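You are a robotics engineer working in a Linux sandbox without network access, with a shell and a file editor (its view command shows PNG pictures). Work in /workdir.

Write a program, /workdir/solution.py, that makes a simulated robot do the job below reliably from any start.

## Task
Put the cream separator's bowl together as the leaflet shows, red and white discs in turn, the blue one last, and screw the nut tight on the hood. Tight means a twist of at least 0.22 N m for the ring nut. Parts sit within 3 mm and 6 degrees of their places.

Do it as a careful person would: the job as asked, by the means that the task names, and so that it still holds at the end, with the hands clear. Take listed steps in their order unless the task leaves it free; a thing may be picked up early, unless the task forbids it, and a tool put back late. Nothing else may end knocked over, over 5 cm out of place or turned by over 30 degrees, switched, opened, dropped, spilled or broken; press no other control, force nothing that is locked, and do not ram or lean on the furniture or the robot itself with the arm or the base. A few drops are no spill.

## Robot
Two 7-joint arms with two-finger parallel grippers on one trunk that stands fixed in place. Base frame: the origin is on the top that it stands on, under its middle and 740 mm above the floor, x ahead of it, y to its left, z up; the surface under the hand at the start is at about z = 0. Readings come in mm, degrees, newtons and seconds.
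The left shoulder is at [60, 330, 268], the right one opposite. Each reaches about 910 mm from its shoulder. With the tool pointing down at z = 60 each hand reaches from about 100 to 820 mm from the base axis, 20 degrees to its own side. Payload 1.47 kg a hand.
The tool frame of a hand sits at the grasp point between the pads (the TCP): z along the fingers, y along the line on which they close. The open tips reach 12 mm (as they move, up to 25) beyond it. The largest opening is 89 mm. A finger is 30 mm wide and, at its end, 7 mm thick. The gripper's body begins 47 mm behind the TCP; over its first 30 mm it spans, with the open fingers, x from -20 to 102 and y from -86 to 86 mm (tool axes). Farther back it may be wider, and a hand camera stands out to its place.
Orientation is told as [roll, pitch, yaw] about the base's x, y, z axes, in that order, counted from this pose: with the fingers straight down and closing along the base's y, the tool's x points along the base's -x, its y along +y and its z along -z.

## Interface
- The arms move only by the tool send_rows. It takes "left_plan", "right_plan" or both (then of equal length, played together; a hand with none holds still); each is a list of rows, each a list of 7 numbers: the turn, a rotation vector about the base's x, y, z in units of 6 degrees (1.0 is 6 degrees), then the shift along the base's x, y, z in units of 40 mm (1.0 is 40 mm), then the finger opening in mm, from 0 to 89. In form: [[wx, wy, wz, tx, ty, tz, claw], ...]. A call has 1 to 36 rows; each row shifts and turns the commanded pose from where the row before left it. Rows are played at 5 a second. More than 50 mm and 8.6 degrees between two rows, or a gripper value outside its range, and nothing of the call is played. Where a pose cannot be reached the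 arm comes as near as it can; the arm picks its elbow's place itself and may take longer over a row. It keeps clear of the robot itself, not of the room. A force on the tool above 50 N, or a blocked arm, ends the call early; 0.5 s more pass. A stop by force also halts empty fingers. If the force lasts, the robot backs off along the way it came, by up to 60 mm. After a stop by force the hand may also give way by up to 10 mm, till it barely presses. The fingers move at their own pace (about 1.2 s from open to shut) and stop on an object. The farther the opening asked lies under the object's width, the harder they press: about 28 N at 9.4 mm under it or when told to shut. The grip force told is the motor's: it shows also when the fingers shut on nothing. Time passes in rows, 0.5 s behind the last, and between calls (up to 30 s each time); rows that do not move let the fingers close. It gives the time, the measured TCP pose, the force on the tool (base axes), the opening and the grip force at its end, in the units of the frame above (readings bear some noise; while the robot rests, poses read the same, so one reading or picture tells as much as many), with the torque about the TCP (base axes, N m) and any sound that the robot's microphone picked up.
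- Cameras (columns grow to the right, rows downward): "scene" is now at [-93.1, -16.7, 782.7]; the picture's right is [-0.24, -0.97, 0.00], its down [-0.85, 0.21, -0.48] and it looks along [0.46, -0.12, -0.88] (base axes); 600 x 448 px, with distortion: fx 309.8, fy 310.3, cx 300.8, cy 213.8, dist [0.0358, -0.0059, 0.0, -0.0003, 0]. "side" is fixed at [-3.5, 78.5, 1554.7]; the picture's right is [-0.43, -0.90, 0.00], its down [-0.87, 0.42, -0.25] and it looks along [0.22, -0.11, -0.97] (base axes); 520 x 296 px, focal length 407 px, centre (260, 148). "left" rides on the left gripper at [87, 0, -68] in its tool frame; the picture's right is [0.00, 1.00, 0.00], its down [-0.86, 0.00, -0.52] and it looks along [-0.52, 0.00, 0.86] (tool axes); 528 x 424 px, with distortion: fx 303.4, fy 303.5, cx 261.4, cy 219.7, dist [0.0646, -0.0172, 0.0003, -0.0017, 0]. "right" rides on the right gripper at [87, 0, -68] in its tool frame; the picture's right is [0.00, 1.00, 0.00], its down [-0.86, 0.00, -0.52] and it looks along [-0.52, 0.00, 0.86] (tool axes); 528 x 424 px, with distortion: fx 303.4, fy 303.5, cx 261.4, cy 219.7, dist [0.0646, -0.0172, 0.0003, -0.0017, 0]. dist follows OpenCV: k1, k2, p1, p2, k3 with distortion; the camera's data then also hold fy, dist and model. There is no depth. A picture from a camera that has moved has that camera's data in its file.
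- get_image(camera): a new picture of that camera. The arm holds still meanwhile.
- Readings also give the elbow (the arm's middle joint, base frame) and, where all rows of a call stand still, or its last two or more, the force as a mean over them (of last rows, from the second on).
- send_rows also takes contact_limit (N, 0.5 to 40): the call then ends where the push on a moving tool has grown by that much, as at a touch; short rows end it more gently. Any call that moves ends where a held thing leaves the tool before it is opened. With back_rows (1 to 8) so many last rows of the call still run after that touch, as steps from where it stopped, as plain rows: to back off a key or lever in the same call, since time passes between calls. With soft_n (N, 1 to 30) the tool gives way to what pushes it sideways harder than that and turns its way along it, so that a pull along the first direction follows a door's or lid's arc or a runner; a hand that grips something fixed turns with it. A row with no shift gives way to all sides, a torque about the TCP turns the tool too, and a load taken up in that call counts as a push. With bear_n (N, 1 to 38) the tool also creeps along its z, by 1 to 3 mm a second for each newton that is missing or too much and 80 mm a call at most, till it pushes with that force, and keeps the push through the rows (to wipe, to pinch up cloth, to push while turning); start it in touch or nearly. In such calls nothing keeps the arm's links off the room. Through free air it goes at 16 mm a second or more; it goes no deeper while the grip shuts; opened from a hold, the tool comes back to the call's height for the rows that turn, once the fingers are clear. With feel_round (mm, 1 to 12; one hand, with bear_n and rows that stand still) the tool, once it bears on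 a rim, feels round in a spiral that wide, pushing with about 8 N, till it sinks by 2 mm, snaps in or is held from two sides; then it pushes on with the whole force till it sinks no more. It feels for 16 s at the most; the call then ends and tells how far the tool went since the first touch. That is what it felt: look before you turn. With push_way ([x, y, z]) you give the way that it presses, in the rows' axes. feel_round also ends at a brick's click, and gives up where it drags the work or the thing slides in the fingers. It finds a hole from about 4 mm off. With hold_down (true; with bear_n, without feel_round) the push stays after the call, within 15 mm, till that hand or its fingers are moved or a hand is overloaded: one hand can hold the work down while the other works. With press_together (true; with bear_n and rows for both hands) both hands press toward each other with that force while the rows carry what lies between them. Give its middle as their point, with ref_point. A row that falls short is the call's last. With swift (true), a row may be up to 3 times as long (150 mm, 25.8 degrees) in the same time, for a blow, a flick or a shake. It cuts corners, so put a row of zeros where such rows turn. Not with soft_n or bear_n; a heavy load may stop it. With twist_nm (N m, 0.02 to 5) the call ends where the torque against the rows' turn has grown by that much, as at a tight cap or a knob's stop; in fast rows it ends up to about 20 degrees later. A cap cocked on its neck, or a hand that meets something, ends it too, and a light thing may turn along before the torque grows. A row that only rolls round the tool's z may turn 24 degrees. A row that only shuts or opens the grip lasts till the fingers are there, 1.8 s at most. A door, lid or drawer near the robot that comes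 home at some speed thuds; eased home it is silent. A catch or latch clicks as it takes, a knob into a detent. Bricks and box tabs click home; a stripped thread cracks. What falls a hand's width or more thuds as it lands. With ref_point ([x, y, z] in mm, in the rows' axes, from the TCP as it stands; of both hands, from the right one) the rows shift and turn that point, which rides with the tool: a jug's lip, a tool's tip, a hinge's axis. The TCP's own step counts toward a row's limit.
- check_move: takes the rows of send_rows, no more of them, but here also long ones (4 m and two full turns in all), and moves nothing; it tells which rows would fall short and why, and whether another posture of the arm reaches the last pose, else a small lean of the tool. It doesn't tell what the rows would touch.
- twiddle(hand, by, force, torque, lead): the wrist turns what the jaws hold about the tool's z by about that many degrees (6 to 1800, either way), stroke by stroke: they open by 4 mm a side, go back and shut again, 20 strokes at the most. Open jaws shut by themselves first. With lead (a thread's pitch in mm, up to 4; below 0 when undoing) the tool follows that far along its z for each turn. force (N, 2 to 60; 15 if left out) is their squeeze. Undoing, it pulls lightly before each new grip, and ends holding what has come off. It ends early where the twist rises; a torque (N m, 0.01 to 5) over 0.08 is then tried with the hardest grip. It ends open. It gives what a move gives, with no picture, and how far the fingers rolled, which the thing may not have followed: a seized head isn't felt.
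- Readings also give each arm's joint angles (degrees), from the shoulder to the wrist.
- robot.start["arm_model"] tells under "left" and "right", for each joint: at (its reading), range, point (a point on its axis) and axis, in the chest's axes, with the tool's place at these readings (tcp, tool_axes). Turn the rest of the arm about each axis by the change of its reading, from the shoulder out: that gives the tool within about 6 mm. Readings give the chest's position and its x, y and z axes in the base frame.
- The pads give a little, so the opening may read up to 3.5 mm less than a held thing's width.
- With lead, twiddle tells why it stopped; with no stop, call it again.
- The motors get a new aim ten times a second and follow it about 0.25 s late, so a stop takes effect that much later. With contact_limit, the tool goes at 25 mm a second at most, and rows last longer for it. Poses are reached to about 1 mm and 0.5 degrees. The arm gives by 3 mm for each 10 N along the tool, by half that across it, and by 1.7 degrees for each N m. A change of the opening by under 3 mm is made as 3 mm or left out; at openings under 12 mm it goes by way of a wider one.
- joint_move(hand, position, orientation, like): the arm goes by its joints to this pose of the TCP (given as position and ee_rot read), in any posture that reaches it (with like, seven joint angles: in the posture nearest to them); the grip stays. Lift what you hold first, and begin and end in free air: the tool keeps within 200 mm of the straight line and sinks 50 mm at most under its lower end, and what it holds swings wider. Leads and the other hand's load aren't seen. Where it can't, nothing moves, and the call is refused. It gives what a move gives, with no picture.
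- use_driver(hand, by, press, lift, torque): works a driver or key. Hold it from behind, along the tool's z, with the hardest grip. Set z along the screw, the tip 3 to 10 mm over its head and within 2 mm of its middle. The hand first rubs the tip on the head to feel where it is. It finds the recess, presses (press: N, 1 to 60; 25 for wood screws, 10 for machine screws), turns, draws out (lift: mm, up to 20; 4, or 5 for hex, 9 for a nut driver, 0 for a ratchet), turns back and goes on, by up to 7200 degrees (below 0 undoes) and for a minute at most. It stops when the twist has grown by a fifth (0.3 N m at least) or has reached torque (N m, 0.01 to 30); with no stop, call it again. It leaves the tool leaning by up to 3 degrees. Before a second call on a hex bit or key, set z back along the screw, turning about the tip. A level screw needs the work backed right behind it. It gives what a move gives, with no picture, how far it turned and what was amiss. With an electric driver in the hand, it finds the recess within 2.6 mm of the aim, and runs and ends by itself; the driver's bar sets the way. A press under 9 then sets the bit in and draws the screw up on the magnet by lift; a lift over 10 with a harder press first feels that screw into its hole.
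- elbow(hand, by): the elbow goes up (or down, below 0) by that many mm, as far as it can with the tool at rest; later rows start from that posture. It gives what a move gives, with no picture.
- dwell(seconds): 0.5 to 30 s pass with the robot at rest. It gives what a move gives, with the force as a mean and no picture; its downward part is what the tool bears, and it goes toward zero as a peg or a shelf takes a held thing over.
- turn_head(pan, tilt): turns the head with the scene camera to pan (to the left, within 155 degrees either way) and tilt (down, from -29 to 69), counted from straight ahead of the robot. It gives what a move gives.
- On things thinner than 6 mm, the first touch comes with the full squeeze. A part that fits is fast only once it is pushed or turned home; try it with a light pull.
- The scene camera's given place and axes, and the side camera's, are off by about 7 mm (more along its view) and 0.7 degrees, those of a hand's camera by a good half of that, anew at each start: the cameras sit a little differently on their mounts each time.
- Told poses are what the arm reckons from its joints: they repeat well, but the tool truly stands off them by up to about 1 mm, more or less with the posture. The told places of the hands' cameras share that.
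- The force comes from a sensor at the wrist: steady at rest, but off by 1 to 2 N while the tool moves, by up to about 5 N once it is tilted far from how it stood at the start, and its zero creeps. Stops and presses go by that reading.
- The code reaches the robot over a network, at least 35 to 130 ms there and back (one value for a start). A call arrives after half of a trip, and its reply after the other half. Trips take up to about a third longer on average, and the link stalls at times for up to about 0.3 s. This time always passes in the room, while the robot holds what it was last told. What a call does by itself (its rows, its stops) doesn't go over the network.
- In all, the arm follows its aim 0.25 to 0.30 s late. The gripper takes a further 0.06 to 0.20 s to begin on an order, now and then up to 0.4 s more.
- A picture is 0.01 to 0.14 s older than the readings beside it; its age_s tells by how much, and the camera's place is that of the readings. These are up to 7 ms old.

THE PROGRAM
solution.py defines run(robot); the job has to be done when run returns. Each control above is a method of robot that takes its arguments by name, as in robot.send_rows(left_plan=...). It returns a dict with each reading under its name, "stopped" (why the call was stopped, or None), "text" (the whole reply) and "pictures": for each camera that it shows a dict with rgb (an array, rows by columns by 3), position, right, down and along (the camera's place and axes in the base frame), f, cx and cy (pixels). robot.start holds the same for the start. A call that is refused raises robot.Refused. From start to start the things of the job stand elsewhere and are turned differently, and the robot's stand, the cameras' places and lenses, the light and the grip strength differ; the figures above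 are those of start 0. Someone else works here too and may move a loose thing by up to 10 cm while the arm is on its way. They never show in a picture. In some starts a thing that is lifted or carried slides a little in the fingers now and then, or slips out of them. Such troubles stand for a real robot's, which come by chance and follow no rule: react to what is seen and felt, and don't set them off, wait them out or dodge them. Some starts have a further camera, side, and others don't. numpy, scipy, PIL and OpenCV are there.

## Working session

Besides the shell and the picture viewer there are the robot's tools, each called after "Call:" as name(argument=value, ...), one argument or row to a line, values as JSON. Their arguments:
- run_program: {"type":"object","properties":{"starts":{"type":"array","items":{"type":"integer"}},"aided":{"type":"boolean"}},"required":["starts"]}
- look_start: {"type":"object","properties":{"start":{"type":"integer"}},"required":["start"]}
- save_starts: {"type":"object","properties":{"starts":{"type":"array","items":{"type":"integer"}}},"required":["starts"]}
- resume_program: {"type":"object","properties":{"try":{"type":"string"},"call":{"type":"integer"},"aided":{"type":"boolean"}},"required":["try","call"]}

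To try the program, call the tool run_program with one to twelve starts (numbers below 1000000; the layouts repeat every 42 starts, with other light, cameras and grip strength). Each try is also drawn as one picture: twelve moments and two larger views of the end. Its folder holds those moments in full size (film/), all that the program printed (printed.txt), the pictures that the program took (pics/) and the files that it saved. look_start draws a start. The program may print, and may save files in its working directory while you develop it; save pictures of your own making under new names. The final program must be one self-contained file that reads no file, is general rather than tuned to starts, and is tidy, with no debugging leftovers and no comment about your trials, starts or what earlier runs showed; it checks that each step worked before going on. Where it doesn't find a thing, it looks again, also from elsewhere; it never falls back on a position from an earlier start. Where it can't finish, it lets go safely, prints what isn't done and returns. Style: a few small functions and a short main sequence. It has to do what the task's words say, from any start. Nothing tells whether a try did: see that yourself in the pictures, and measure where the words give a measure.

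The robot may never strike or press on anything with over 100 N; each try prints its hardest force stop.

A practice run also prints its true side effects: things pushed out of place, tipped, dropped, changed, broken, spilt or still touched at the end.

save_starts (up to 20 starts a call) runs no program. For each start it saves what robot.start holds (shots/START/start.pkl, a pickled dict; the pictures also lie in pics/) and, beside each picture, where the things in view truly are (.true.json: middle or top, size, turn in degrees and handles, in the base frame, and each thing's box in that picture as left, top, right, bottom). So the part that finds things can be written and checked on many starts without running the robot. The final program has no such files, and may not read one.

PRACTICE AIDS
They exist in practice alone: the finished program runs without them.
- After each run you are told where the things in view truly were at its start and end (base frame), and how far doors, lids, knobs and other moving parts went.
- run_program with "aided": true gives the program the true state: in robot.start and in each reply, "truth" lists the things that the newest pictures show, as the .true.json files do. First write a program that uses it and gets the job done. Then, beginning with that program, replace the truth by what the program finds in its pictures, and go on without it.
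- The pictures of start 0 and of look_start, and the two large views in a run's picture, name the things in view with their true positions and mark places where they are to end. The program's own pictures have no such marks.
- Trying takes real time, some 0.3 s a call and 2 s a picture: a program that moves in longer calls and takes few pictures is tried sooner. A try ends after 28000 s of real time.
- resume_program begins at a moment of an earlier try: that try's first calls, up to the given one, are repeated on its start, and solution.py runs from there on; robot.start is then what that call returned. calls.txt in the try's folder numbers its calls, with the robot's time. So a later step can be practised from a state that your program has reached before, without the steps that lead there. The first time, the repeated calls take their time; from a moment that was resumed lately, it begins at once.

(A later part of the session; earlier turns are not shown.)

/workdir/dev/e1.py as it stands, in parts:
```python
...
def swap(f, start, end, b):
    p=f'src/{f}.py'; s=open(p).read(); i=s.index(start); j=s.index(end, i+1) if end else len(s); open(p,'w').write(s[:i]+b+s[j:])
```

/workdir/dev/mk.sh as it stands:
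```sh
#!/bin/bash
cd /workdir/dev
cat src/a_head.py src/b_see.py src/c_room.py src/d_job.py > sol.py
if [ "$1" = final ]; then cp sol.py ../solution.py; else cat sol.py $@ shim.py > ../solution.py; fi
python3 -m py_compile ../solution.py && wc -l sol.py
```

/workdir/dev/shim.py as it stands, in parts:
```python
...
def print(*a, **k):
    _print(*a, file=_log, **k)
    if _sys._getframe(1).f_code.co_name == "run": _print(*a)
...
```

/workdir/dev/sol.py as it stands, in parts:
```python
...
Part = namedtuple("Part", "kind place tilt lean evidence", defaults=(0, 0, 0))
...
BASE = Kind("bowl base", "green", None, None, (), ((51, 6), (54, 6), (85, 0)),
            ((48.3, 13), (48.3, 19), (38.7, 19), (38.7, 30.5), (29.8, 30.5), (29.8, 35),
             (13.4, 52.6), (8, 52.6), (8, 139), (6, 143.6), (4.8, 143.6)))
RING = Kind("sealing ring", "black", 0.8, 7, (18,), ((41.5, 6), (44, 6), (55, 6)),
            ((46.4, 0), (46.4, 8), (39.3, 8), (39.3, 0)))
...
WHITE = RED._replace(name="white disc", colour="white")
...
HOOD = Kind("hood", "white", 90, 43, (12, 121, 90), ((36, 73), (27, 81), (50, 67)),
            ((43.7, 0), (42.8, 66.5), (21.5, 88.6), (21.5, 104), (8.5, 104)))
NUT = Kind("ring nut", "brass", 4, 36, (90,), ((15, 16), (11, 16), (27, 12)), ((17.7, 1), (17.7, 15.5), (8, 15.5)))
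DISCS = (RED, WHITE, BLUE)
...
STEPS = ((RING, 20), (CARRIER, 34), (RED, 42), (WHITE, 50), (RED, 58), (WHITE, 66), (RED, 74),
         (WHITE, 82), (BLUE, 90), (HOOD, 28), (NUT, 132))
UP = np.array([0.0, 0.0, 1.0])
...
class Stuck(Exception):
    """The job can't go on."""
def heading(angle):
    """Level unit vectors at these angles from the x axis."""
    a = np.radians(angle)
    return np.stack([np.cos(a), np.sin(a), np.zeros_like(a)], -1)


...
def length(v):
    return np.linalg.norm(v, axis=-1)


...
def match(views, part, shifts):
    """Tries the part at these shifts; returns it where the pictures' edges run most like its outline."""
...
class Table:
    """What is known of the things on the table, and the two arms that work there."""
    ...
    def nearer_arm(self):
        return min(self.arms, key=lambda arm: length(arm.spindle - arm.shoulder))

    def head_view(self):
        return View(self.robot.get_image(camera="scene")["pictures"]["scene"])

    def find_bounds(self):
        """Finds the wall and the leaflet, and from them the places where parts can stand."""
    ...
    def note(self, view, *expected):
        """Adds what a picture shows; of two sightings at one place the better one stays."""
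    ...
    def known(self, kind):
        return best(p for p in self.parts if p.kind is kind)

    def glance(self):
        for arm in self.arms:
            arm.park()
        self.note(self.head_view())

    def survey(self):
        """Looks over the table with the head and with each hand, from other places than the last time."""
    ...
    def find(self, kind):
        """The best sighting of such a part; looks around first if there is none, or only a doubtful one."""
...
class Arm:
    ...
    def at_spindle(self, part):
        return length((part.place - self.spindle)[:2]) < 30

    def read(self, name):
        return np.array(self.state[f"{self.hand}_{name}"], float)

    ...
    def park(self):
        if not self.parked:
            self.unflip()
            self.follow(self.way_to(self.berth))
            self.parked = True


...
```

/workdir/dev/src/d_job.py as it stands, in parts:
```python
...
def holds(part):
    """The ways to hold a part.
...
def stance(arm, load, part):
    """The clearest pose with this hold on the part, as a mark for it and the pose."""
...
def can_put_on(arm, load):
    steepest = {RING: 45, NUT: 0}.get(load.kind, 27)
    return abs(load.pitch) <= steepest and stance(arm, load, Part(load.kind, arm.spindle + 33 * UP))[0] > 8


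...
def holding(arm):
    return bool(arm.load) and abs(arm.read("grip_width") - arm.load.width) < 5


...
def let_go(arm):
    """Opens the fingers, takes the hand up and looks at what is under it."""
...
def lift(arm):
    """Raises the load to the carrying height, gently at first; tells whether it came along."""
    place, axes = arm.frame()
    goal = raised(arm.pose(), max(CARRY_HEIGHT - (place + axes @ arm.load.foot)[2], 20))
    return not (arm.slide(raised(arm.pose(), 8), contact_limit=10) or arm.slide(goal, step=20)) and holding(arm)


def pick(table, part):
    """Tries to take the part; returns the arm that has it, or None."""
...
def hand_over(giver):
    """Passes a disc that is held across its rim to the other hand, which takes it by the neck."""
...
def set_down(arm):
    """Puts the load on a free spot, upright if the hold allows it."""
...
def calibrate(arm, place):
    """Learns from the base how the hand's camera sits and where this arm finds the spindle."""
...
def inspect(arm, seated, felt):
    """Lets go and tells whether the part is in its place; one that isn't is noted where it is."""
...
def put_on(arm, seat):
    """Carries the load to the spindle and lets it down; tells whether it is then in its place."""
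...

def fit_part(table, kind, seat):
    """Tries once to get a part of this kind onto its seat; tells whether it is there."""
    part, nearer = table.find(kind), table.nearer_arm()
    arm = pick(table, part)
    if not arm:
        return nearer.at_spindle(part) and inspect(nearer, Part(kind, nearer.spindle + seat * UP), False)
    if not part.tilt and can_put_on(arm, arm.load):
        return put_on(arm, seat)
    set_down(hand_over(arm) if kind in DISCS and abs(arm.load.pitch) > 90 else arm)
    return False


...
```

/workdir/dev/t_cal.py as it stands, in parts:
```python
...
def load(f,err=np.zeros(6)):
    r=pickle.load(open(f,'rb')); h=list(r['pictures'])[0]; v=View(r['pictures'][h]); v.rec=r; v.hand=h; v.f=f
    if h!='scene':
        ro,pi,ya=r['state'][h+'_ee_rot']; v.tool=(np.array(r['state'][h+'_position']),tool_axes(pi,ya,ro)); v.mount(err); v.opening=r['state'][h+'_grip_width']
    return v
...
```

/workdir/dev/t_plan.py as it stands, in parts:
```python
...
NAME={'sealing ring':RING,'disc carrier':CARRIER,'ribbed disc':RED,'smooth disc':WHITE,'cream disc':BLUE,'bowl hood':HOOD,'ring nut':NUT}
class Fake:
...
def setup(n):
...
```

```bash
cd /workdir/dev && cat > t_fz.py <<'EOF'
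import re,glob,collections,sys,numpy as np
C=collections.defaultdict(list)
P=lambda l:[np.array(x.split(),float) for x in re.findall(r'\[([^]]*)\]',l)[1:4]]
for f in sorted(glob.glob('../runs/0*/log.txt')):
    if f[8:11]<'018': continue
    L=open(f).read().split('\n'); kind=None
    for i,l in enumerate(L):
        m=re.match(r'plan (\D+) \[',l)
        if m: kind=m[1].replace('red ','').replace('white ','')
        if 'pick>grip>set_fingers' in l and kind=='disc':
            a,b=P(L[i-1]),P(l)
            C[round(abs(b[1][1])/3)*3].append((a[0][2],b[2][2]-a[2][2],np.linalg.norm(b[0]-a[0]),float(re.search(r' w ([\d.]+)',l)[1])))
np.set_printoptions(precision=1,suppress=True,linewidth=200)
for k,v in sorted(C.items()):
    v=np.array(v); print(k,len(v),v.mean(0),v.std(0),v.max(0))
    if k==27: print(v[v[:,0].argsort()].T)
EOF
python3 t_fz.py; cat > t_near.py <<'EOF'
from t_plan import *
import os
D=[]
for n in range(30):
    tr={}
    for f in glob.glob(f'../shots/{n}/pics/*.true.json'):
        j=json.load(open(f)); j=j if isinstance(j,list) else j.get('things',j)
        for o in j:
            if o['name'] in NAME: tr[tuple(o['centre'])]=o
    for c,o in tr.items(): D.append((round(np.hypot(c[0]-60,abs(c[1])-330)),n,o['name'],c[:2]))
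print(sorted(D)[:10])
t=setup(0); t.parts=[]
for kind in (WHITE,HOOD,NUT,RING):
  print(kind.name)
  for r in (105,115,125,135,145):
    print(r,[round(max(stance(a,l,Part(kind,p))[0] for a in t.arms for l in holds(Part(kind,p)))) for p in np.array([60,-330,0])+r*heading(np.arange(-90,91,30))])
EOF
python3 t_near.py
```

```text
0 144 [46.2  0.2  0.2 31.4] [0.4 0.2 0.3 0.5] [47.3  0.8  1.9 32.1]
3 1 [33.4  0.6  0.3 73.2] [0. 0. 0. 0.] [33.4  0.6  0.3 73.2]
15 33 [49.4  0.2  0.2 31.4] [0.3 0.2 0.2 0.6] [50.   0.8  1.2 32. ]
27 32 [49.9  0.5  0.4 31.5] [3.5 0.6 0.9 7.6] [51.3  2.3  5.3 70. ]
[[30.4 49.8 50.  50.  50.  50.  50.1 50.2 50.2 50.2 50.3 50.3 50.3 50.3 50.4 50.4 50.5 50.5 50.5 50.6 50.6 50.7 50.7 50.7 50.7 50.8 50.8 50.9 50.9 51.1 51.1 51.3]
 [ 0.7  0.5  0.3  0.4  2.3  0.   0.1  0.   0.3  0.8  0.8  0.1  0.3  0.1  0.2  1.8  0.1  0.3  0.6  1.5  0.   0.3  2.   0.4  0.2  0.1  0.1  0.1 -0.1  1.5  0.5  0.3]
 [ 0.2  0.2  0.   0.1  0.9  0.2  0.1  0.1  0.2  0.2  0.7  0.1  0.2  0.1  0.1  0.6  0.1  0.1  0.1  0.6  0.1  0.2  0.7  0.2  0.1  0.1  0.2  0.2  1.   5.3  0.2  0. ]
 [70.  32.  31.8 31.6 30.7 32.1 30.7 17.7 31.5 30.8 31.2 30.7 30.4 30.8 32.  31.2 30.4 30.8 31.2 31.3 30.8 30.8 30.8 31.9 30.8 30.8 30.4 30.8 31.3 18.1 31.5 32. ]]
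[(126, 28, 'smooth disc', (166.0, -399.0)), (127, 15, 'sealing ring', (175.0, -277.0)), (128, 4, 'sealing ring', (140.0, -230.0)), (128, 24, 'smooth disc', (177.0, -279.0)), (136, 13, 'smooth disc', (154.0, -232.0)), (136, 17, 'bowl hood', (184.0, -273.0)), (142, 17, 'smooth disc', (186.0, -395.0)), (144, 18, 'smooth disc', (194.0, -278.0)), (146, 0, 'smooth disc', (135.0, -455.0)), (150, 3, 'ring nut', (158.0, -217.0))]
white disc
105 [14, 14, 14, 14, 14, 14, 10]
115 [20, 20, 20, 20, 17, 20, 17]
125 [26, 26, 26, 26, 23, 26, 20]
135 [31, 31, 31, 31, 27, 31, 26]
145 [31, 31, 31, 31, 30, 31, 30]
hood
105 [16, 21, 21, 21, 21, 21, 10]
115 [26, 31, 31, 31, 26, 31, 20]
125 [31, 31, 31, 31, 30, 31, 25]
135 [31, 32, 32, 32, 30, 32, 30]
145 [32, 32, 32, 32, 30, 32, 30]
ring nut
105 [7, 7, 7, 7, 6, 7, 6]
115 [13, 13, 13, 13, 11, 13, 11]
125 [21, 21, 21, 21, 18, 21, 16]
135 [29, 29, 29, 29, 21, 29, 21]
145 [31, 31, 31, 31, 25, 31, 29]
sealing ring
105 [5, 5, 5, 5, 5, 5, 5]
115 [6, 6, 6, 10, 10, 11, 6]
125 [7, 7, 11, 15, 8, 20, 15]
135 [8, 8, 14, 20, 8, 29, 19]
145 [8, 8, 23, 19, 8, 29, 22]
```

```bash
cd /workdir/dev && ls ../shots | sort -n | tr '\n' ' '; ls; W=600 ./lg 028_start2 'screw_down t' | sed -E 's/ J \[[^]]*\] E \[[^]]*\]//'
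```

```text
0 1 2 3 4 5 6 7 8 9 10 11 12 13 14 15 16 17 18 19 20 21 22 23 24 25 26 27 28 29 ba.py
ba2.py
col.py
det.pkl
e1.py
e2.py
e3.py
e4.py
e5.py
e6.py
e7.py
e8.py
ed.py
fit.py
geo.py
held.py
lg
lib.py
m.png
m2.png
m3.png
mk.sh
mont.py
mount.py
shim.py
sm
sol.py
src
src_014
src_018
src_023
t_all.py
t_cal.py
t_cal2.py
t_det.py
t_det2.py
t_det3.py
t_f2.py
t_f3.py
t_f4.py
t_fall.py
t_fallen.py
t_fz.py
t_grips.py
t_hand.py
t_hang.py
t_held.py
t_inhand.py
t_kin.py
t_map.py
t_near.py
t_phantom.py
t_plan.py
t_prof.py
t_ring.py
t_ring2.py
t_seat.py
t_second.py
t_wall.py
tr.py
x_cock.py
x_drop.py
x_flip.py
x_jm.py
x_nut.py
x_ring.py
[366] fit_part>put_on>screw_down t673 r [280. -50.5 167.6] [0.1 -0.2 91.4] F [-0.2 0.8 -0.8] w 52.8 fingers rolled: 500.0 | strokes: 4
[368] fit_part>put_on>screw_down t715 r [280.7 -50.5 164.6] [0.5 0.2 131.4] F [0. 0.9 -0.8] w 51.6 fingers rolled: 500.0 | strokes: 4
[370] fit_part>put_on>screw_down t757 r [280.5 -49.9 163.2] [0.7 0.8 171.1] F [-0.3 0.9 -0.7] w 51.6 fingers rolled: 500.0 | strokes: 5
[372] fit_part>put_on>screw_down t796 r [280.6 -50. 159.7] [0. 0.3 -165.3] F [0.1 0.8 -1.] w 52.5 fingers rolled: 372.0 | strokes: 5 | stopped: the twist at the wrist rose to the torque asked for
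```

Call:
save_starts(
  starts=[420,421,422,423,424,425,426,427,428,429,430,431,432,433,434,435,436,437,438,439],
)

```text
shots/420: start.pkl, pics/000_scene.true.json, pics/000_right.true.json, pics/000_left.true.json, pics/000_side.true.json
shots/421: start.pkl, pics/000_scene.true.json, pics/000_right.true.json, pics/000_left.true.json, pics/000_side.true.json
shots/422: start.pkl, pics/000_scene.true.json, pics/000_right.true.json, pics/000_left.true.json, pics/000_side.true.json
shots/423: start.pkl, pics/000_scene.true.json, pics/000_right.true.json, pics/000_left.true.json, pics/000_side.true.json
shots/424: start.pkl, pics/000_scene.true.json, pics/000_right.true.json, pics/000_left.true.json, pics/000_side.true.json
shots/425: start.pkl, pics/000_scene.true.json, pics/000_right.true.json, pics/000_left.true.json, pics/000_side.true.json
shots/426: start.pkl, pics/000_scene.true.json, pics/000_right.true.json, pics/000_left.true.json, pics/000_side.true.json
shots/427: start.pkl, pics/000_scene.true.json, pics/000_right.true.json, pics/000_left.true.json, pics/000_side.true.json
shots/428: start.pkl, pics/000_scene.true.json, pics/000_right.true.json, pics/000_left.true.json, pics/000_side.true.json
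shots/429: start.pkl, pics/000_scene.true.json, pics/000_right.true.json, pics/000_left.true.json, pics/000_side.true.json
shots/430: start.pkl, pics/000_scene.true.json, pics/000_right.true.json, pics/000_left.true.json, pics/000_side.true.json
shots/431: start.pkl, pics/000_scene.true.json, pics/000_right.true.json, pics/000_left.true.json, pics/000_side.true.json
shots/432: start.pkl, pics/000_scene.true.json, pics/000_right.true.json, pics/000_left.true.json, pics/000_side.true.json
shots/433: start.pkl, pics/000_scene.true.json, pics/000_right.true.json, pics/000_left.true.json, pics/000_side.true.json
shots/434: start.pkl, pics/000_scene.true.json, pics/000_right.true.json, pics/000_left.true.json, pics/000_side.true.json
shots/435: start.pkl, pics/000_scene.true.json, pics/000_right.true.json, pics/000_left.true.json, pics/000_side.true.json
shots/436: start.pkl, pics/000_scene.true.json, pics/000_right.true.json, pics/000_left.true.json, pics/000_side.true.json
shots/437: start.pkl, pics/000_scene.true.json, pics/000_right.true.json, pics/000_left.true.json, pics/000_side.true.json
shots/438: start.pkl, pics/000_scene.true.json, pics/000_right.true.json, pics/000_left.true.json, pics/000_side.true.json
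shots/439: start.pkl, pics/000_scene.true.json, pics/000_right.true.json, pics/000_left.true.json, pics/000_side.true.json
```

Call:
save_starts(
  starts=[440,441,442,443,444,445,446,447,448,449,840,843,846,849,852,855,858,861,864,867],
)

```text
shots/440: start.pkl, pics/000_scene.true.json, pics/000_right.true.json, pics/000_left.true.json, pics/000_side.true.json
shots/441: start.pkl, pics/000_scene.true.json, pics/000_right.true.json, pics/000_left.true.json, pics/000_side.true.json
shots/442: start.pkl, pics/000_scene.true.json, pics/000_right.true.json, pics/000_left.true.json, pics/000_side.true.json
shots/443: start.pkl, pics/000_scene.true.json, pics/000_right.true.json, pics/000_left.true.json, pics/000_side.true.json
shots/444: start.pkl, pics/000_scene.true.json, pics/000_right.true.json, pics/000_left.true.json, pics/000_side.true.json
shots/445: start.pkl, pics/000_scene.true.json, pics/000_right.true.json, pics/000_left.true.json, pics/000_side.true.json
shots/446: start.pkl, pics/000_scene.true.json, pics/000_right.true.json, pics/000_left.true.json, pics/000_side.true.json
shots/447: start.pkl, pics/000_scene.true.json, pics/000_right.true.json, pics/000_left.true.json, pics/000_side.true.json
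shots/448: start.pkl, pics/000_scene.true.json, pics/000_right.true.json, pics/000_left.true.json, pics/000_side.true.json
shots/449: start.pkl, pics/000_scene.true.json, pics/000_right.true.json, pics/000_left.true.json, pics/000_side.true.json
shots/840: start.pkl, pics/000_scene.true.json, pics/000_right.true.json, pics/000_left.true.json, pics/000_side.true.json
shots/843: start.pkl, pics/000_scene.true.json, pics/000_right.true.json, pics/000_left.true.json, pics/000_side.true.json
shots/846: start.pkl, pics/000_scene.true.json, pics/000_right.true.json, pics/000_left.true.json, pics/000_side.true.json
shots/849: start.pkl, pics/000_scene.true.json, pics/000_right.true.json, pics/000_left.true.json, pics/000_side.true.json
shots/852: start.pkl, pics/000_scene.true.json, pics/000_right.true.json, pics/000_left.true.json, pics/000_side.true.json
shots/855: start.pkl, pics/000_scene.true.json, pics/000_right.true.json, pics/000_left.true.json, pics/000_side.true.json
shots/858: start.pkl, pics/000_scene.true.json, pics/000_right.true.json, pics/000_left.true.json, pics/000_side.true.json
shots/861: start.pkl, pics/000_scene.true.json, pics/000_right.true.json, pics/000_left.true.json, pics/000_side.true.json
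shots/864: start.pkl, pics/000_scene.true.json, pics/000_right.true.json, pics/000_left.true.json, pics/000_side.true.json
shots/867: start.pkl, pics/000_scene.true.json, pics/000_right.true.json, pics/000_left.true.json, pics/000_side.true.json
```

```bash
cd /workdir/dev && cat > t_start.py <<'EOF'
from t_plan import *
import os
def one(n):
    t=Table(Fake(n))
    try: t.find_bounds()
    except Stuck: return f'{n} STUCK wall {t.wall}'
    t.note(t.head_view()); b=t.known(BASE)
    j=json.load(open(f'../shots/{n}/pics/000_scene.true.json')); j=j if isinstance(j,list) else j.get('things',j)
    lf=[o for o in j if 'leaflet' in o['name']]
    foot,ang=t.leaflet
    err=(foot+152*0.49*heading(ang))[:2]-lf[0]['centre'][:2] if lf else None
    real=[o for o in j if o['name'] in NAME]
    ph=[(p.kind.name,p.place[:2],round(p.evidence,1)) for p in t.parts if p.kind is not BASE and not any(NAME[o['name']] is p.kind and length(p.place[:2]-o['centre'][:2])<45 for o in real)]
    return f'{n} ({n%42}) wall {np.array(t.wall)} leaflet err {err} base {b and (b.place[:2],round(float(b.evidence),1))} found {len(t.parts)-1-len(ph)}/{len(real)} {ph or ""}'
if __name__=='__main__':
    print('\n'.join(Pool(4).map(one,sorted(int(d) for d in os.listdir('../shots') if int(d)>41))))
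EOF
python3 t_start.py
```

```text
420 (0) wall [  0. 778.] leaflet err None base (array([ 328., -204.]), 2.2) found 10/11 
421 (1) wall [  0. 802.] leaflet err None base (array([ 341., -100.]), 3.1) found 11/11 [('disc carrier', array([ 201., -502.]), np.float64(0.3))]
422 (2) wall [  0. 734.] leaflet err [-16.  -5.] base (array([279., -52.]), 3.4) found 10/11 
423 (3) wall [ -1. 721.] leaflet err [-28.   9.] base (array([273.,  55.]), 2.6) found 11/11 
424 (4) wall [ 44. 594.] leaflet err [ -6. -14.] base (array([ 373., -190.]), 2.2) found 10/11 
425 (5) wall [  0. 786.] leaflet err [-15.  10.] base (array([333., -95.]), 2.7) found 11/11 
426 (6) wall [  0. 766.] leaflet err None base (array([323., 100.]), 2.7) found 9/11 
427 (7) wall [  0. 750.] leaflet err [-44.   1.] base (array([ 315., -196.]), 2.1) found 11/11 
428 (8) wall [  1. 774.] leaflet err [-28. -11.] base (array([ 322., -210.]), 2.6) found 11/11 
429 (9) wall [  0. 762.] leaflet err [-35.   5.] base (array([ 321., -194.]), 3.0) found 10/11 
430 (10) wall [  0. 782.] leaflet err [-13.  10.] base (array([335.,   4.]), 2.7) found 11/11 
431 (11) wall [ -1. 750.] leaflet err [-5. -3.] base (array([ 292., -152.]), 3.1) found 9/11 
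432 (12) wall [ 45. 606.] leaflet err [ 2. -0.] base (array([ 392., -185.]), 2.5) found 11/11 
433 (13) wall [  0. 798.] leaflet err [-13.   4.] base (array([337., 107.]), 2.9) found 10/11 
434 (14) wall [ 46. 605.] leaflet err [ 4. -4.] base (array([ 390., -190.]), 1.8) found 11/11 
435 (15) wall [  0. 774.] leaflet err [-19.  14.] base (array([ 334., -189.]), 2.2) found 10/11 
436 (16) wall [  0. 778.] leaflet err [-20.  -2.] base (array([ 329., -101.]), 2.6) found 10/11 
437 (17) wall [ -1. 770.] leaflet err [-21.   3.] base (array([330., -95.]), 1.6) found 10/11 
438 (18) wall [  0. 782.] leaflet err [-26.   1.] base (array([328., 104.]), 2.7) found 9/11 [('white disc', array([567., 507.]), np.float64(0.7))]
439 (19) wall [  0. 714.] leaflet err [-31.   0.] base (array([ 271., -146.]), 3.1) found 11/11 
440 (20) wall [  0. 790.] leaflet err [-7. -7.] base (array([ 338., -210.]), 2.2) found 11/11 
441 (21) wall [  0. 770.] leaflet err None base (array([326., 101.]), 2.5) found 10/11 
442 (22) wall [  0. 754.] leaflet err [-42.   0.] base (array([ 312., -202.]), 2.0) found 9/11 [('white disc', array([ 437., -227.]), np.float64(1.7))]
443 (23) wall [ 45. 562.] leaflet err [-33. -25.] base (array([ 360., -200.]), 1.7) found 8/11 
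444 (24) wall [  0. 726.] leaflet err [-21.   3.] base (array([282., -45.]), 2.2) found 11/11 
445 (25) wall [ -0. 785.] leaflet err [-12.   5.] base (array([332., 106.]), 2.8) found 8/11 
446 (26) wall [  0. 782.] leaflet err [-20.   3.] base (array([ 335., -193.]), 1.6) found 10/11 [('sealing ring', array([764., 224.]), np.float64(0.0))]
447 (27) wall [  0. 770.] leaflet err [-21.   0.] base (array([ 331., -148.]), 2.7) found 11/11 
448 (28) wall [  0. 814.] leaflet err [2. 8.] base (array([347., -90.]), 3.1) found 10/11 
449 (29) wall [  0. 762.] leaflet err [-24.  10.] base (array([325.,   5.]), 1.9) found 9/11 
840 (0) wall [  0. 766.] leaflet err None base (array([ 328., -201.]), 3.2) found 10/11 [('sealing ring', array([679., 129.]), np.float64(0.5))]
843 (3) wall [  1. 742.] leaflet err [-9.  6.] base (array([286.,  49.]), 2.1) found 11/11 
846 (6) wall [  0. 806.] leaflet err [-4.  4.] base (array([346., 106.]), 3.6) found 9/11 
849 (9) wall [  0. 782.] leaflet err [-15. -19.] base (array([ 336., -217.]), 1.8) found 10/11 
852 (12) wall [ 48. 582.] leaflet err [ -1. -25.] base (array([ 386., -202.]), 2.1) found 11/11 
855 (15) wall [  0. 790.] leaflet err [-12.  14.] base (array([ 338., -186.]), 2.1) found 8/11 
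858 (18) wall [  0. 790.] leaflet err [-10.  -7.] base (array([338.,  94.]), 1.0) found 9/11 
861 (21) wall [  0. 774.] leaflet err None base (array([330., 104.]), 2.4) found 9/11 
864 (24) wall [  0. 714.] leaflet err [-25.  11.] base (array([272., -39.]), 2.5) found 11/11 
867 (27) wall [ -1. 774.] leaflet err [-27.  -8.] base (array([ 328., -156.]), 2.2) found 11/11 
```

```bash
cd /workdir/dev && cat > ed.py <<'EOF'
from e1 import *
swap('d_job','def fit_part(',None,'''def try_step(table, kind, seat):
    """Tries once to get a part of this kind onto its seat; tells whether it is there."""
    part, nearer = table.find(kind), table.nearer_arm()
    arm = pick(table, part)
    if not arm:
        return nearer.at_spindle(part) and inspect(nearer, Part(kind, nearer.spindle + seat * UP), False)
    if not part.tilt and can_put_on(arm, arm.load):
        return put_on(arm, seat)
    set_down(hand_over(arm) if kind in DISCS and abs(arm.load.pitch) > 90 else arm)
    return False


def do_step(table, kind, seat):
    """Puts a part in; what slips, topples or catches is taken up again."""
    if not any(try_step(table, kind, seat) for _ in range(14)):
        raise Stuck(f"the {kind.name} doesn't go on")
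    table.built.append(Part(kind, table.built[0].place + seat * UP))
    table.steps, table.misses = table.steps[1:], []


def get_ready(table):
    """Finds the bounds, the spindle and the parts."""
    table.find_bounds()
    table.glance()
    base = table.find(BASE)
    for arm in table.arms[::-1]:
        calibrate(arm, base.place)
    table.parts, table.built = [], [Part(BASE, table.nearer_arm().spindle)]
    table.survey()


def clear_hands(table):
    """Puts down what is still held and folds the arms away."""
    for arm in table.arms:
        if holding(arm) and lift(arm):
            set_down(arm)
        elif arm.load:
            let_go(arm)
    if table.leaflet:
        for arm in table.arms:
            arm.park()


def run(robot):
    table = Table(robot)
    try:
        get_ready(table)
        for kind, seat in STEPS:
            do_step(table, kind, seat)
    except (Stuck, robot.Refused) as why:
        print(f"Not done: {why}. Still to go on: {', '.join(kind.name for kind, _ in table.steps)}.")
    with suppress(robot.Refused):
        clear_hands(table)
''')
open('mk.sh','w').write('''#!/bin/bash
cd /workdir/dev
cat src/a_head.py src/b_see.py src/c_room.py src/d_job.py > sol.py
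if [ "$1" = final ]; then grep -v "^ *print('" sol.py > ../solution.py; else cat sol.py $@ shim.py > ../solution.py; fi
python3 -m py_compile ../solution.py && wc -l sol.py
''')
EOF
python3 ed.py && ./mk.sh final && awk 'length>120{print FILENAME": "FNR": "length}' ../solution.py; grep -n 'print\|show(' ../solution.py; python3 -m pyflakes ../solution.py; ./mk.sh
```

```text
1052 sol.py
1040:        print(f"Not done: {why}. Still to go on: {', '.join(kind.name for kind, _ in table.steps)}.")
1052 sol.py
python3.13: No module named pyflakes
```

Call:
run_program(
  starts=[421,424,426,431,434,437,442,443,445,852,855,858],
  aided=true,
)

```text
start 421: the program ran to its end; ended at 749 s after 339 calls; force stops 0; side effects: none; picture: runs/031_start421/film.png
truly, at the start (base frame, mm): sealing ring middle [205.0, 17.0, 4.0], turned -38.0 degrees; disc carrier middle [350.0, 20.0, 42.0], turned -7.0 degrees; ribbed disc middle [312.0, 177.0, 13.0], turned 85.0 degrees; smooth disc middle [465.0, -314.0, 13.0], turned -103.0 degrees; ribbed disc middle [451.0, 15.0, 13.0], turned -73.0 degrees; smooth disc middle [556.0, 266.0, 13.0], turned 110.0 degrees; ribbed disc middle [292.0, 319.0, 13.0], turned 130.0 degrees; smooth disc middle [286.0, -259.0, 13.0], turned 31.0 degrees; cream disc middle [455.0, 361.0, 18.0], turned -95.0 degrees; bowl hood middle [278.0, -466.0, 52.0], turned -52.0 degrees; ring nut middle [99.0, -178.0, 8.0], turned 96.0 degrees
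truly, at the end (base frame, mm): sealing ring middle [330.0, -100.0, 24.0], turned -78.0 degrees; disc carrier middle [330.0, -100.0, 76.0], turned -18.0 degrees; ribbed disc middle [330.0, -99.0, 55.0], turned 56.0 degrees; smooth disc middle [331.0, -99.0, 95.0], turned -66.0 degrees; ribbed disc middle [330.0, -99.0, 87.0], turned -73.0 degrees; smooth disc middle [330.0, -100.0, 79.0], turned 59.0 degrees; ribbed disc middle [330.0, -100.0, 71.0], turned 74.0 degrees; smooth disc middle [330.0, -99.0, 63.0], turned 44.0 degrees; cream disc middle [330.0, -100.0, 107.0], turned -157.0 degrees; bowl hood middle [330.0, -99.0, 80.0], turned 20.0 degrees; ring nut middle [330.0, -100.0, 140.0], turned -50.0 degrees

start 424: the program ran to its end; ended at 757 s after 351 calls; force stops 0; side effects: none; picture: runs/031_start424/film.png
truly, at the start (base frame, mm): sealing ring middle [140.0, -230.0, 4.0], turned 27.0 degrees; disc carrier middle [428.0, -79.0, 42.0], turned -167.0 degrees; ribbed disc middle [198.0, -19.0, 13.0], turned 136.0 degrees; smooth disc middle [449.0, -356.0, 13.0], turned -48.0 degrees; ribbed disc middle [695.0, -243.0, 13.0], turned 13.0 degrees; smooth disc middle [102.0, -76.0, 13.0], turned -41.0 degrees; ribbed disc middle [56.0, 106.0, 13.0], turned -61.0 degrees; smooth disc middle [781.0, -446.0, 13.0], turned -116.0 degrees; cream disc middle [247.0, 172.0, 18.0], turned 0.0 degrees; bowl hood middle [551.0, -208.0, 52.0], turned 25.0 degrees; ring nut middle [372.0, -316.0, 8.0], turned 68.0 degrees; separator leaflet middle [571.0, 43.0, 133.0], turned -49.0 degrees
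truly, at the end (base frame, mm): sealing ring middle [375.0, -191.0, 24.0], turned 162.0 degrees; disc carrier middle [375.0, -190.0, 76.0], turned -177.0 degrees; ribbed disc middle [375.0, -190.0, 87.0], turned 94.0 degrees; smooth disc middle [374.0, -190.0, 63.0], turned -19.0 degrees; ribbed disc middle [375.0, -190.0, 71.0], turned 108.0 degrees; smooth disc middle [375.0, -190.0, 79.0], turned 2.0 degrees; ribbed disc middle [374.0, -191.0, 55.0], turned -30.0 degrees; smooth disc middle [375.0, -190.0, 95.0], turned -83.0 degrees; cream disc middle [375.0, -191.0, 107.0], turned -76.0 degrees; bowl hood middle [375.0, -190.0, 80.0], turned 34.0 degrees; ring nut middle [375.0, -191.0, 140.0], turned 49.0 degrees

start 426: the program ran to its end; ended at 772 s after 348 calls; force stops 0; side effects: none; picture: runs/031_start426/film.png
truly, at the start (base frame, mm): sealing ring middle [203.0, 257.0, 4.0], turned -15.0 degrees; disc carrier middle [434.0, 229.0, 42.0], turned -17.0 degrees; ribbed disc middle [209.0, 401.0, 13.0], turned 45.0 degrees; smooth disc middle [404.0, -100.0, 13.0], turned -38.0 degrees; ribbed disc middle [248.0, -336.0, 13.0], turned 120.0 degrees; smooth disc middle [450.0, 366.0, 13.0], turned -155.0 degrees; ribbed disc middle [305.0, 523.0, 13.0], turned -121.0 degrees; smooth disc middle [537.0, -232.0, 13.0], turned -35.0 degrees; cream disc middle [677.0, 406.0, 18.0], turned -67.0 degrees; bowl hood middle [401.0, -220.0, 52.0], turned 87.0 degrees; ring nut middle [442.0, 70.0, 8.0], turned -57.0 degrees
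truly, at the end (base frame, mm): sealing ring middle [331.0, 100.0, 24.0], turned -59.0 degrees; disc carrier middle [330.0, 100.0, 76.0], turned -42.0 degrees; ribbed disc middle [330.0, 100.0, 71.0], turned -20.0 degrees; smooth disc middle [330.0, 100.0, 95.0], turned -44.0 degrees; ribbed disc middle [330.0, 100.0, 87.0], turned -180.0 degrees; smooth disc middle [330.0, 101.0, 63.0], turned 159.0 degrees; ribbed disc middle [330.0, 100.0, 55.0], turned 161.0 degrees; smooth disc middle [330.0, 101.0, 79.0], turned 151.0 degrees; cream disc middle [330.0, 100.0, 107.0], turned 105.0 degrees; bowl hood middle [330.0, 100.0, 80.0], turned 128.0 degrees; ring nut middle [330.0, 100.0, 140.0], turned -152.0 degrees

start 431: the program ran to its end; ended at 989 s after 509 calls; force stops 0; side effects: none; picture: runs/031_start431/film.png
truly, at the start (base frame, mm): sealing ring middle [102.0, -171.0, 4.0], turned 167.0 degrees; disc carrier middle [397.0, -43.0, 42.0], turned 111.0 degrees; ribbed disc middle [107.0, 145.0, 13.0], turned 71.0 degrees; smooth disc middle [233.0, -289.0, 13.0], turned 70.0 degrees; ribbed disc middle [508.0, -510.0, 13.0], turned -118.0 degrees; smooth disc middle [276.0, -34.0, 13.0], turned -177.0 degrees; ribbed disc middle [423.0, 270.0, 13.0], turned -75.0 degrees; smooth disc middle [355.0, -609.0, 13.0], turned 15.0 degrees; cream disc middle [318.0, 75.0, 18.0], turned 115.0 degrees; bowl hood middle [405.0, -223.0, 52.0], turned -5.0 degrees; ring nut middle [185.0, -433.0, 8.0], turned 110.0 degrees; separator leaflet middle [575.0, -40.0, 133.0], turned -91.0 degrees
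truly, at the end (base frame, mm): sealing ring middle [280.0, -150.0, 24.0], turned -139.0 degrees; disc carrier middle [280.0, -150.0, 76.0], turned 111.0 degrees; ribbed disc middle [281.0, -150.0, 71.0], turned 66.0 degrees; smooth disc middle [280.0, -150.0, 95.0], turned 158.0 degrees; ribbed disc middle [280.0, -150.0, 87.0], turned -57.0 degrees; smooth disc middle [280.0, -150.0, 63.0], turned 169.0 degrees; ribbed disc middle [280.0, -150.0, 55.0], turned 155.0 degrees; smooth disc middle [281.0, -150.0, 79.0], turned 103.0 degrees; cream disc middle [280.0, -150.0, 107.0], turned 95.0 degrees; bowl hood middle [280.0, -149.0, 80.0], turned 17.0 degrees; ring nut middle [280.0, -150.0, 140.0], turned 4.0 degrees

start 434: the program ran to its end; ended at 753 s after 337 calls; force stops 0; side effects: none; picture: runs/031_start434/film.png
truly, at the start (base frame, mm): sealing ring middle [279.0, -296.0, 4.0], turned 24.0 degrees; disc carrier middle [470.0, -141.0, 42.0], turned -101.0 degrees; ribbed disc middle [201.0, 128.0, 13.0], turned 1.0 degrees; smooth disc middle [429.0, -312.0, 13.0], turned 130.0 degrees; ribbed disc middle [445.0, -510.0, 13.0], turned -66.0 degrees; smooth disc middle [284.0, -121.0, 13.0], turned 38.0 degrees; ribbed disc middle [7.0, 157.0, 13.0], turned -37.0 degrees; smooth disc middle [745.0, -439.0, 13.0], turned -27.0 degrees; cream disc middle [106.0, -92.0, 18.0], turned -170.0 degrees; bowl hood middle [571.0, -345.0, 52.0], turned -66.0 degrees; ring nut middle [352.0, -35.0, 8.0], turned 131.0 degrees; separator leaflet middle [579.0, 17.0, 133.0], turned -51.0 degrees
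truly, at the end (base frame, mm): sealing ring middle [375.0, -191.0, 24.0], turned 115.0 degrees; disc carrier middle [375.0, -191.0, 76.0], turned -101.0 degrees; ribbed disc middle [375.0, -190.0, 71.0], turned -48.0 degrees; smooth disc middle [375.0, -190.0, 79.0], turned -158.0 degrees; ribbed disc middle [375.0, -191.0, 55.0], turned -47.0 degrees; smooth disc middle [375.0, -191.0, 63.0], turned 60.0 degrees; ribbed disc middle [375.0, -191.0, 87.0], turned 162.0 degrees; smooth disc middle [374.0, -191.0, 95.0], turned 127.0 degrees; cream disc middle [375.0, -190.0, 107.0], turned -145.0 degrees; bowl hood middle [375.0, -191.0, 80.0], turned -41.0 degrees; ring nut middle [375.0, -191.0, 140.0], turned 22.0 degrees

start 437: the program ran to its end; ended at 814 s after 369 calls; force stops 0; side effects: none; picture: runs/031_start437/film.png
truly, at the start (base frame, mm): sealing ring middle [280.0, 138.0, 4.0], turned -92.0 degrees; disc carrier middle [444.0, 25.0, 42.0], turned -145.0 degrees; ribbed disc middle [204.0, -57.0, 13.0], turned 109.0 degrees; smooth disc middle [186.0, -395.0, 13.0], turned -102.0 degrees; ribbed disc middle [372.0, -423.0, 13.0], turned -157.0 degrees; smooth disc middle [440.0, -161.0, 13.0], turned -21.0 degrees; ribbed disc middle [404.0, 196.0, 13.0], turned 164.0 degrees; smooth disc middle [346.0, -277.0, 13.0], turned 96.0 degrees; cream disc middle [412.0, 382.0, 18.0], turned -155.0 degrees; bowl hood middle [184.0, -273.0, 52.0], turned -49.0 degrees; ring nut middle [310.0, -3.0, 8.0], turned -80.0 degrees; separator leaflet middle [633.0, -195.0, 133.0], turned -93.0 degrees
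truly, at the end (base frame, mm): sealing ring middle [330.0, -100.0, 24.0], turned 94.0 degrees; disc carrier middle [330.0, -100.0, 76.0], turned -166.0 degrees; ribbed disc middle [330.0, -100.0, 71.0], turned 97.0 degrees; smooth disc middle [330.0, -100.0, 63.0], turned -25.0 degrees; ribbed disc middle [330.0, -100.0, 55.0], turned -102.0 degrees; smooth disc middle [330.0, -100.0, 95.0], turned 6.0 degrees; ribbed disc middle [329.0, -100.0, 87.0], turned 124.0 degrees; smooth disc middle [330.0, -99.0, 79.0], turned 126.0 degrees; cream disc middle [330.0, -100.0, 107.0], turned 138.0 degrees; bowl hood middle [330.0, -101.0, 80.0], turned -34.0 degrees; ring nut middle [330.0, -100.0, 140.0], turned 110.0 degrees

start 442: the program ran to its end; ended at 800 s after 368 calls; force stops 0; side effects: none; picture: runs/031_start442/film.png
truly, at the start (base frame, mm): sealing ring middle [251.0, -57.0, 4.0], turned 29.0 degrees; disc carrier middle [459.0, -225.0, 42.0], turned 150.0 degrees; ribbed disc middle [271.0, 120.0, 13.0], turned 125.0 degrees; smooth disc middle [190.0, -491.0, 13.0], turned -19.0 degrees; ribbed disc middle [472.0, -503.0, 13.0], turned -64.0 degrees; smooth disc middle [342.0, 228.0, 13.0], turned 88.0 degrees; ribbed disc middle [598.0, 238.0, 13.0], turned 13.0 degrees; smooth disc middle [387.0, -647.0, 13.0], turned -41.0 degrees; cream disc middle [531.0, 74.0, 18.0], turned -4.0 degrees; bowl hood middle [389.0, -346.0, 52.0], turned 67.0 degrees; ring nut middle [251.0, -396.0, 8.0], turned 155.0 degrees; separator leaflet middle [624.0, -200.0, 133.0], turned -90.0 degrees
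truly, at the end (base frame, mm): sealing ring middle [330.0, -200.0, 24.0], turned 136.0 degrees; disc carrier middle [330.0, -200.0, 76.0], turned 132.0 degrees; ribbed disc middle [330.0, -200.0, 87.0], turned 108.0 degrees; smooth disc middle [329.0, -201.0, 63.0], turned 61.0 degrees; ribbed disc middle [330.0, -200.0, 55.0], turned -50.0 degrees; smooth disc middle [330.0, -200.0, 79.0], turned 45.0 degrees; ribbed disc middle [329.0, -200.0, 71.0], turned -7.0 degrees; smooth disc middle [330.0, -200.0, 95.0], turned 28.0 degrees; cream disc middle [330.0, -200.0, 107.0], turned -29.0 degrees; bowl hood middle [330.0, -201.0, 80.0], turned 95.0 degrees; ring nut middle [330.0, -200.0, 140.0], turned 117.0 degrees

start 443: the program ran to its end; ended at 737 s after 348 calls; force stops 0; side effects: none; picture: runs/031_start443/film.png
truly, at the start (base frame, mm): sealing ring middle [261.0, -261.0, 4.0], turned -85.0 degrees; disc carrier middle [302.0, -57.0, 42.0], turned 52.0 degrees; ribbed disc middle [68.0, -154.0, 13.0], turned -48.0 degrees; smooth disc middle [386.0, -499.0, 13.0], turned -137.0 degrees; ribbed disc middle [749.0, -334.0, 13.0], turned 128.0 degrees; smooth disc middle [477.0, -115.0, 13.0], turned -160.0 degrees; ribbed disc middle [91.0, 102.0, 13.0], turned -151.0 degrees; smooth disc middle [553.0, -567.0, 13.0], turned -156.0 degrees; cream disc middle [377.0, 149.0, 18.0], turned -7.0 degrees; bowl hood middle [559.0, -193.0, 52.0], turned -131.0 degrees; ring nut middle [473.0, -267.0, 8.0], turned 24.0 degrees; separator leaflet middle [665.0, -36.0, 133.0], turned -42.0 degrees
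truly, at the end (base frame, mm): sealing ring middle [374.0, -191.0, 24.0], turned 5.0 degrees; disc carrier middle [375.0, -191.0, 76.0], turned 27.0 degrees; ribbed disc middle [375.0, -191.0, 71.0], turned -32.0 degrees; smooth disc middle [375.0, -191.0, 63.0], turned -84.0 degrees; ribbed disc middle [375.0, -191.0, 87.0], turned 123.0 degrees; smooth disc middle [375.0, -191.0, 79.0], turned 66.0 degrees; ribbed disc middle [375.0, -191.0, 55.0], turned 85.0 degrees; smooth disc middle [375.0, -190.0, 95.0], turned -106.0 degrees; cream disc middle [375.0, -190.0, 107.0], turned -87.0 degrees; bowl hood middle [375.0, -191.0, 80.0], turned -123.0 degrees; ring nut middle [375.0, -191.0, 140.0], turned -39.0 degrees

start 445: the program ran to its end; ended at 704 s after 322 calls; force stops 0; side effects: none; picture: runs/031_start445/film.png
truly, at the start (base frame, mm): sealing ring middle [291.0, 227.0, 4.0], turned 110.0 degrees; disc carrier middle [266.0, 351.0, 42.0], turned 91.0 degrees; ribbed disc middle [222.0, 486.0, 13.0], turned 28.0 degrees; smooth disc middle [424.0, -7.0, 13.0], turned 1.0 degrees; ribbed disc middle [442.0, -277.0, 13.0], turned -115.0 degrees; smooth disc middle [601.0, 284.0, 13.0], turned 6.0 degrees; ribbed disc middle [299.0, 629.0, 13.0], turned 168.0 degrees; smooth disc middle [261.0, -383.0, 13.0], turned -106.0 degrees; cream disc middle [543.0, 546.0, 18.0], turned 154.0 degrees; bowl hood middle [305.0, -170.0, 52.0], turned 10.0 degrees; ring nut middle [368.0, -82.0, 8.0], turned -174.0 degrees; separator leaflet middle [641.0, -7.0, 133.0], turned -83.0 degrees
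truly, at the end (base frame, mm): sealing ring middle [330.0, 100.0, 24.0], turned 64.0 degrees; disc carrier middle [330.0, 100.0, 76.0], turned 45.0 degrees; ribbed disc middle [329.0, 100.0, 55.0], turned -56.0 degrees; smooth disc middle [330.0, 100.0, 63.0], turned 19.0 degrees; ribbed disc middle [330.0, 100.0, 71.0], turned -66.0 degrees; smooth disc middle [329.0, 100.0, 95.0], turned -110.0 degrees; ribbed disc middle [330.0, 99.0, 87.0], turned 75.0 degrees; smooth disc middle [330.0, 99.0, 79.0], turned -32.0 degrees; cream disc middle [330.0, 100.0, 107.0], turned 90.0 degrees; bowl hood middle [330.0, 100.0, 80.0], turned 35.0 degrees; ring nut middle [330.0, 100.0, 140.0], turned 112.0 degrees

start 852: the program ran to its end; ended at 724 s after 334 calls; force stops 0; side effects: none; picture: runs/031_start852/film.png
truly, at the start (base frame, mm): sealing ring middle [194.0, -184.0, 4.0], turned -18.0 degrees; disc carrier middle [317.0, -48.0, 42.0], turned 85.0 degrees; ribbed disc middle [128.0, -62.0, 13.0], turned 127.0 degrees; smooth disc middle [549.0, -464.0, 13.0], turned 54.0 degrees; ribbed disc middle [697.0, -276.0, 13.0], turned 24.0 degrees; smooth disc middle [124.0, 187.0, 13.0], turned 133.0 degrees; ribbed disc middle [277.0, 68.0, 13.0], turned 53.0 degrees; smooth disc middle [828.0, -452.0, 13.0], turned 66.0 degrees; cream disc middle [309.0, 187.0, 18.0], turned 30.0 degrees; bowl hood middle [467.0, -299.0, 52.0], turned -40.0 degrees; ring nut middle [342.0, -326.0, 8.0], turned 146.0 degrees; separator leaflet middle [557.0, 33.0, 133.0], turned -50.0 degrees
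truly, at the end (base frame, mm): sealing ring middle [375.0, -191.0, 24.0], turned 12.0 degrees; disc carrier middle [375.0, -191.0, 76.0], turned 61.0 degrees; ribbed disc middle [376.0, -191.0, 71.0], turned 137.0 degrees; smooth disc middle [375.0, -190.0, 63.0], turned 101.0 degrees; ribbed disc middle [375.0, -190.0, 87.0], turned 44.0 degrees; smooth disc middle [375.0, -191.0, 79.0], turned -170.0 degrees; ribbed disc middle [375.0, -191.0, 55.0], turned 48.0 degrees; smooth disc middle [375.0, -191.0, 95.0], turned 47.0 degrees; cream disc middle [375.0, -191.0, 107.0], turned 12.0 degrees; bowl hood middle [375.0, -191.0, 80.0], turned -21.0 degrees; ring nut middle [375.0, -191.0, 140.0], turned 69.0 degrees; separator leaflet middle [557.0, 33.0, 133.0], turned -50.0 degrees

start 855: the program ran to its end; ended at 709 s after 326 calls; force stops 0; side effects: none; picture: runs/031_start855/film.png
truly, at the start (base frame, mm): sealing ring middle [175.0, -277.0, 4.0], turned -178.0 degrees; disc carrier middle [438.0, -210.0, 42.0], turned 132.0 degrees; ribbed disc middle [310.0, 23.0, 13.0], turned -149.0 degrees; smooth disc middle [219.0, -479.0, 13.0], turned 84.0 degrees; ribbed disc middle [411.0, -410.0, 13.0], turned -100.0 degrees; smooth disc middle [447.0, 75.0, 13.0], turned 38.0 degrees; ribbed disc middle [451.0, -79.0, 13.0], turned 159.0 degrees; smooth disc middle [513.0, -606.0, 13.0], turned 162.0 degrees; cream disc middle [202.0, -77.0, 18.0], turned 175.0 degrees; bowl hood middle [351.0, -521.0, 52.0], turned -7.0 degrees; ring nut middle [422.0, -316.0, 8.0], turned 68.0 degrees; separator leaflet middle [630.0, -198.0, 133.0], turned -93.0 degrees
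truly, at the end (base frame, mm): sealing ring middle [330.0, -199.0, 24.0], turned -102.0 degrees; disc carrier middle [330.0, -200.0, 76.0], turned 138.0 degrees; ribbed disc middle [330.0, -200.0, 71.0], turned -164.0 degrees; smooth disc middle [331.0, -200.0, 63.0], turned 171.0 degrees; ribbed disc middle [330.0, -200.0, 87.0], turned -101.0 degrees; smooth disc middle [330.0, -200.0, 95.0], turned 23.0 degrees; ribbed disc middle [330.0, -200.0, 55.0], turned 152.0 degrees; smooth disc middle [330.0, -200.0, 79.0], turned -134.0 degrees; cream disc middle [329.0, -200.0, 107.0], turned 140.0 degrees; bowl hood middle [330.0, -201.0, 80.0], turned 51.0 degrees; ring nut middle [330.0, -200.0, 140.0], turned -10.0 degrees

start 858: the program ran to its end; ended at 764 s after 371 calls; force stops 0; side effects: none; picture: runs/031_start858/film.png
truly, at the start (base frame, mm): sealing ring middle [130.0, 116.0, 4.0], turned -34.0 degrees; disc carrier middle [571.0, 501.0, 42.0], turned 107.0 degrees; ribbed disc middle [269.0, 352.0, 13.0], turned -114.0 degrees; smooth disc middle [194.0, -138.0, 13.0], turned -40.0 degrees; ribbed disc middle [412.0, -188.0, 13.0], turned 9.0 degrees; smooth disc middle [431.0, 24.0, 13.0], turned 146.0 degrees; ribbed disc middle [273.0, 493.0, 13.0], turned 108.0 degrees; smooth disc middle [194.0, -278.0, 13.0], turned 29.0 degrees; cream disc middle [418.0, 391.0, 18.0], turned -120.0 degrees; bowl hood middle [357.0, 229.0, 52.0], turned -85.0 degrees; ring nut middle [320.0, -98.0, 8.0], turned -28.0 degrees; separator leaflet middle [644.0, 131.0, 133.0], turned -84.0 degrees
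truly, at the end (base frame, mm): sealing ring middle [330.0, 100.0, 24.0], turned -75.0 degrees; disc carrier middle [330.0, 100.0, 76.0], turned 48.0 degrees; ribbed disc middle [330.0, 100.0, 55.0], turned -159.0 degrees; smooth disc middle [330.0, 100.0, 79.0], turned -6.0 degrees; smooth disc middle [329.0, 100.0, 63.0], turned 144.0 degrees; ribbed disc middle [330.0, 100.0, 71.0], turned 30.0 degrees; smooth disc middle [331.0, 100.0, 95.0], turned 45.0 degrees; cream disc middle [330.0, 100.0, 107.0], turned -170.0 degrees; bowl hood middle [329.0, 100.0, 80.0], turned -107.0 degrees; ring nut middle [330.0, 100.0, 140.0], turned -103.0 degrees
```

```bash
cd /workdir/dev; ./sm $(cd ../runs; ls -d 029_*)
```

```text
ls: cannot access '029_*': No such file or directory
```

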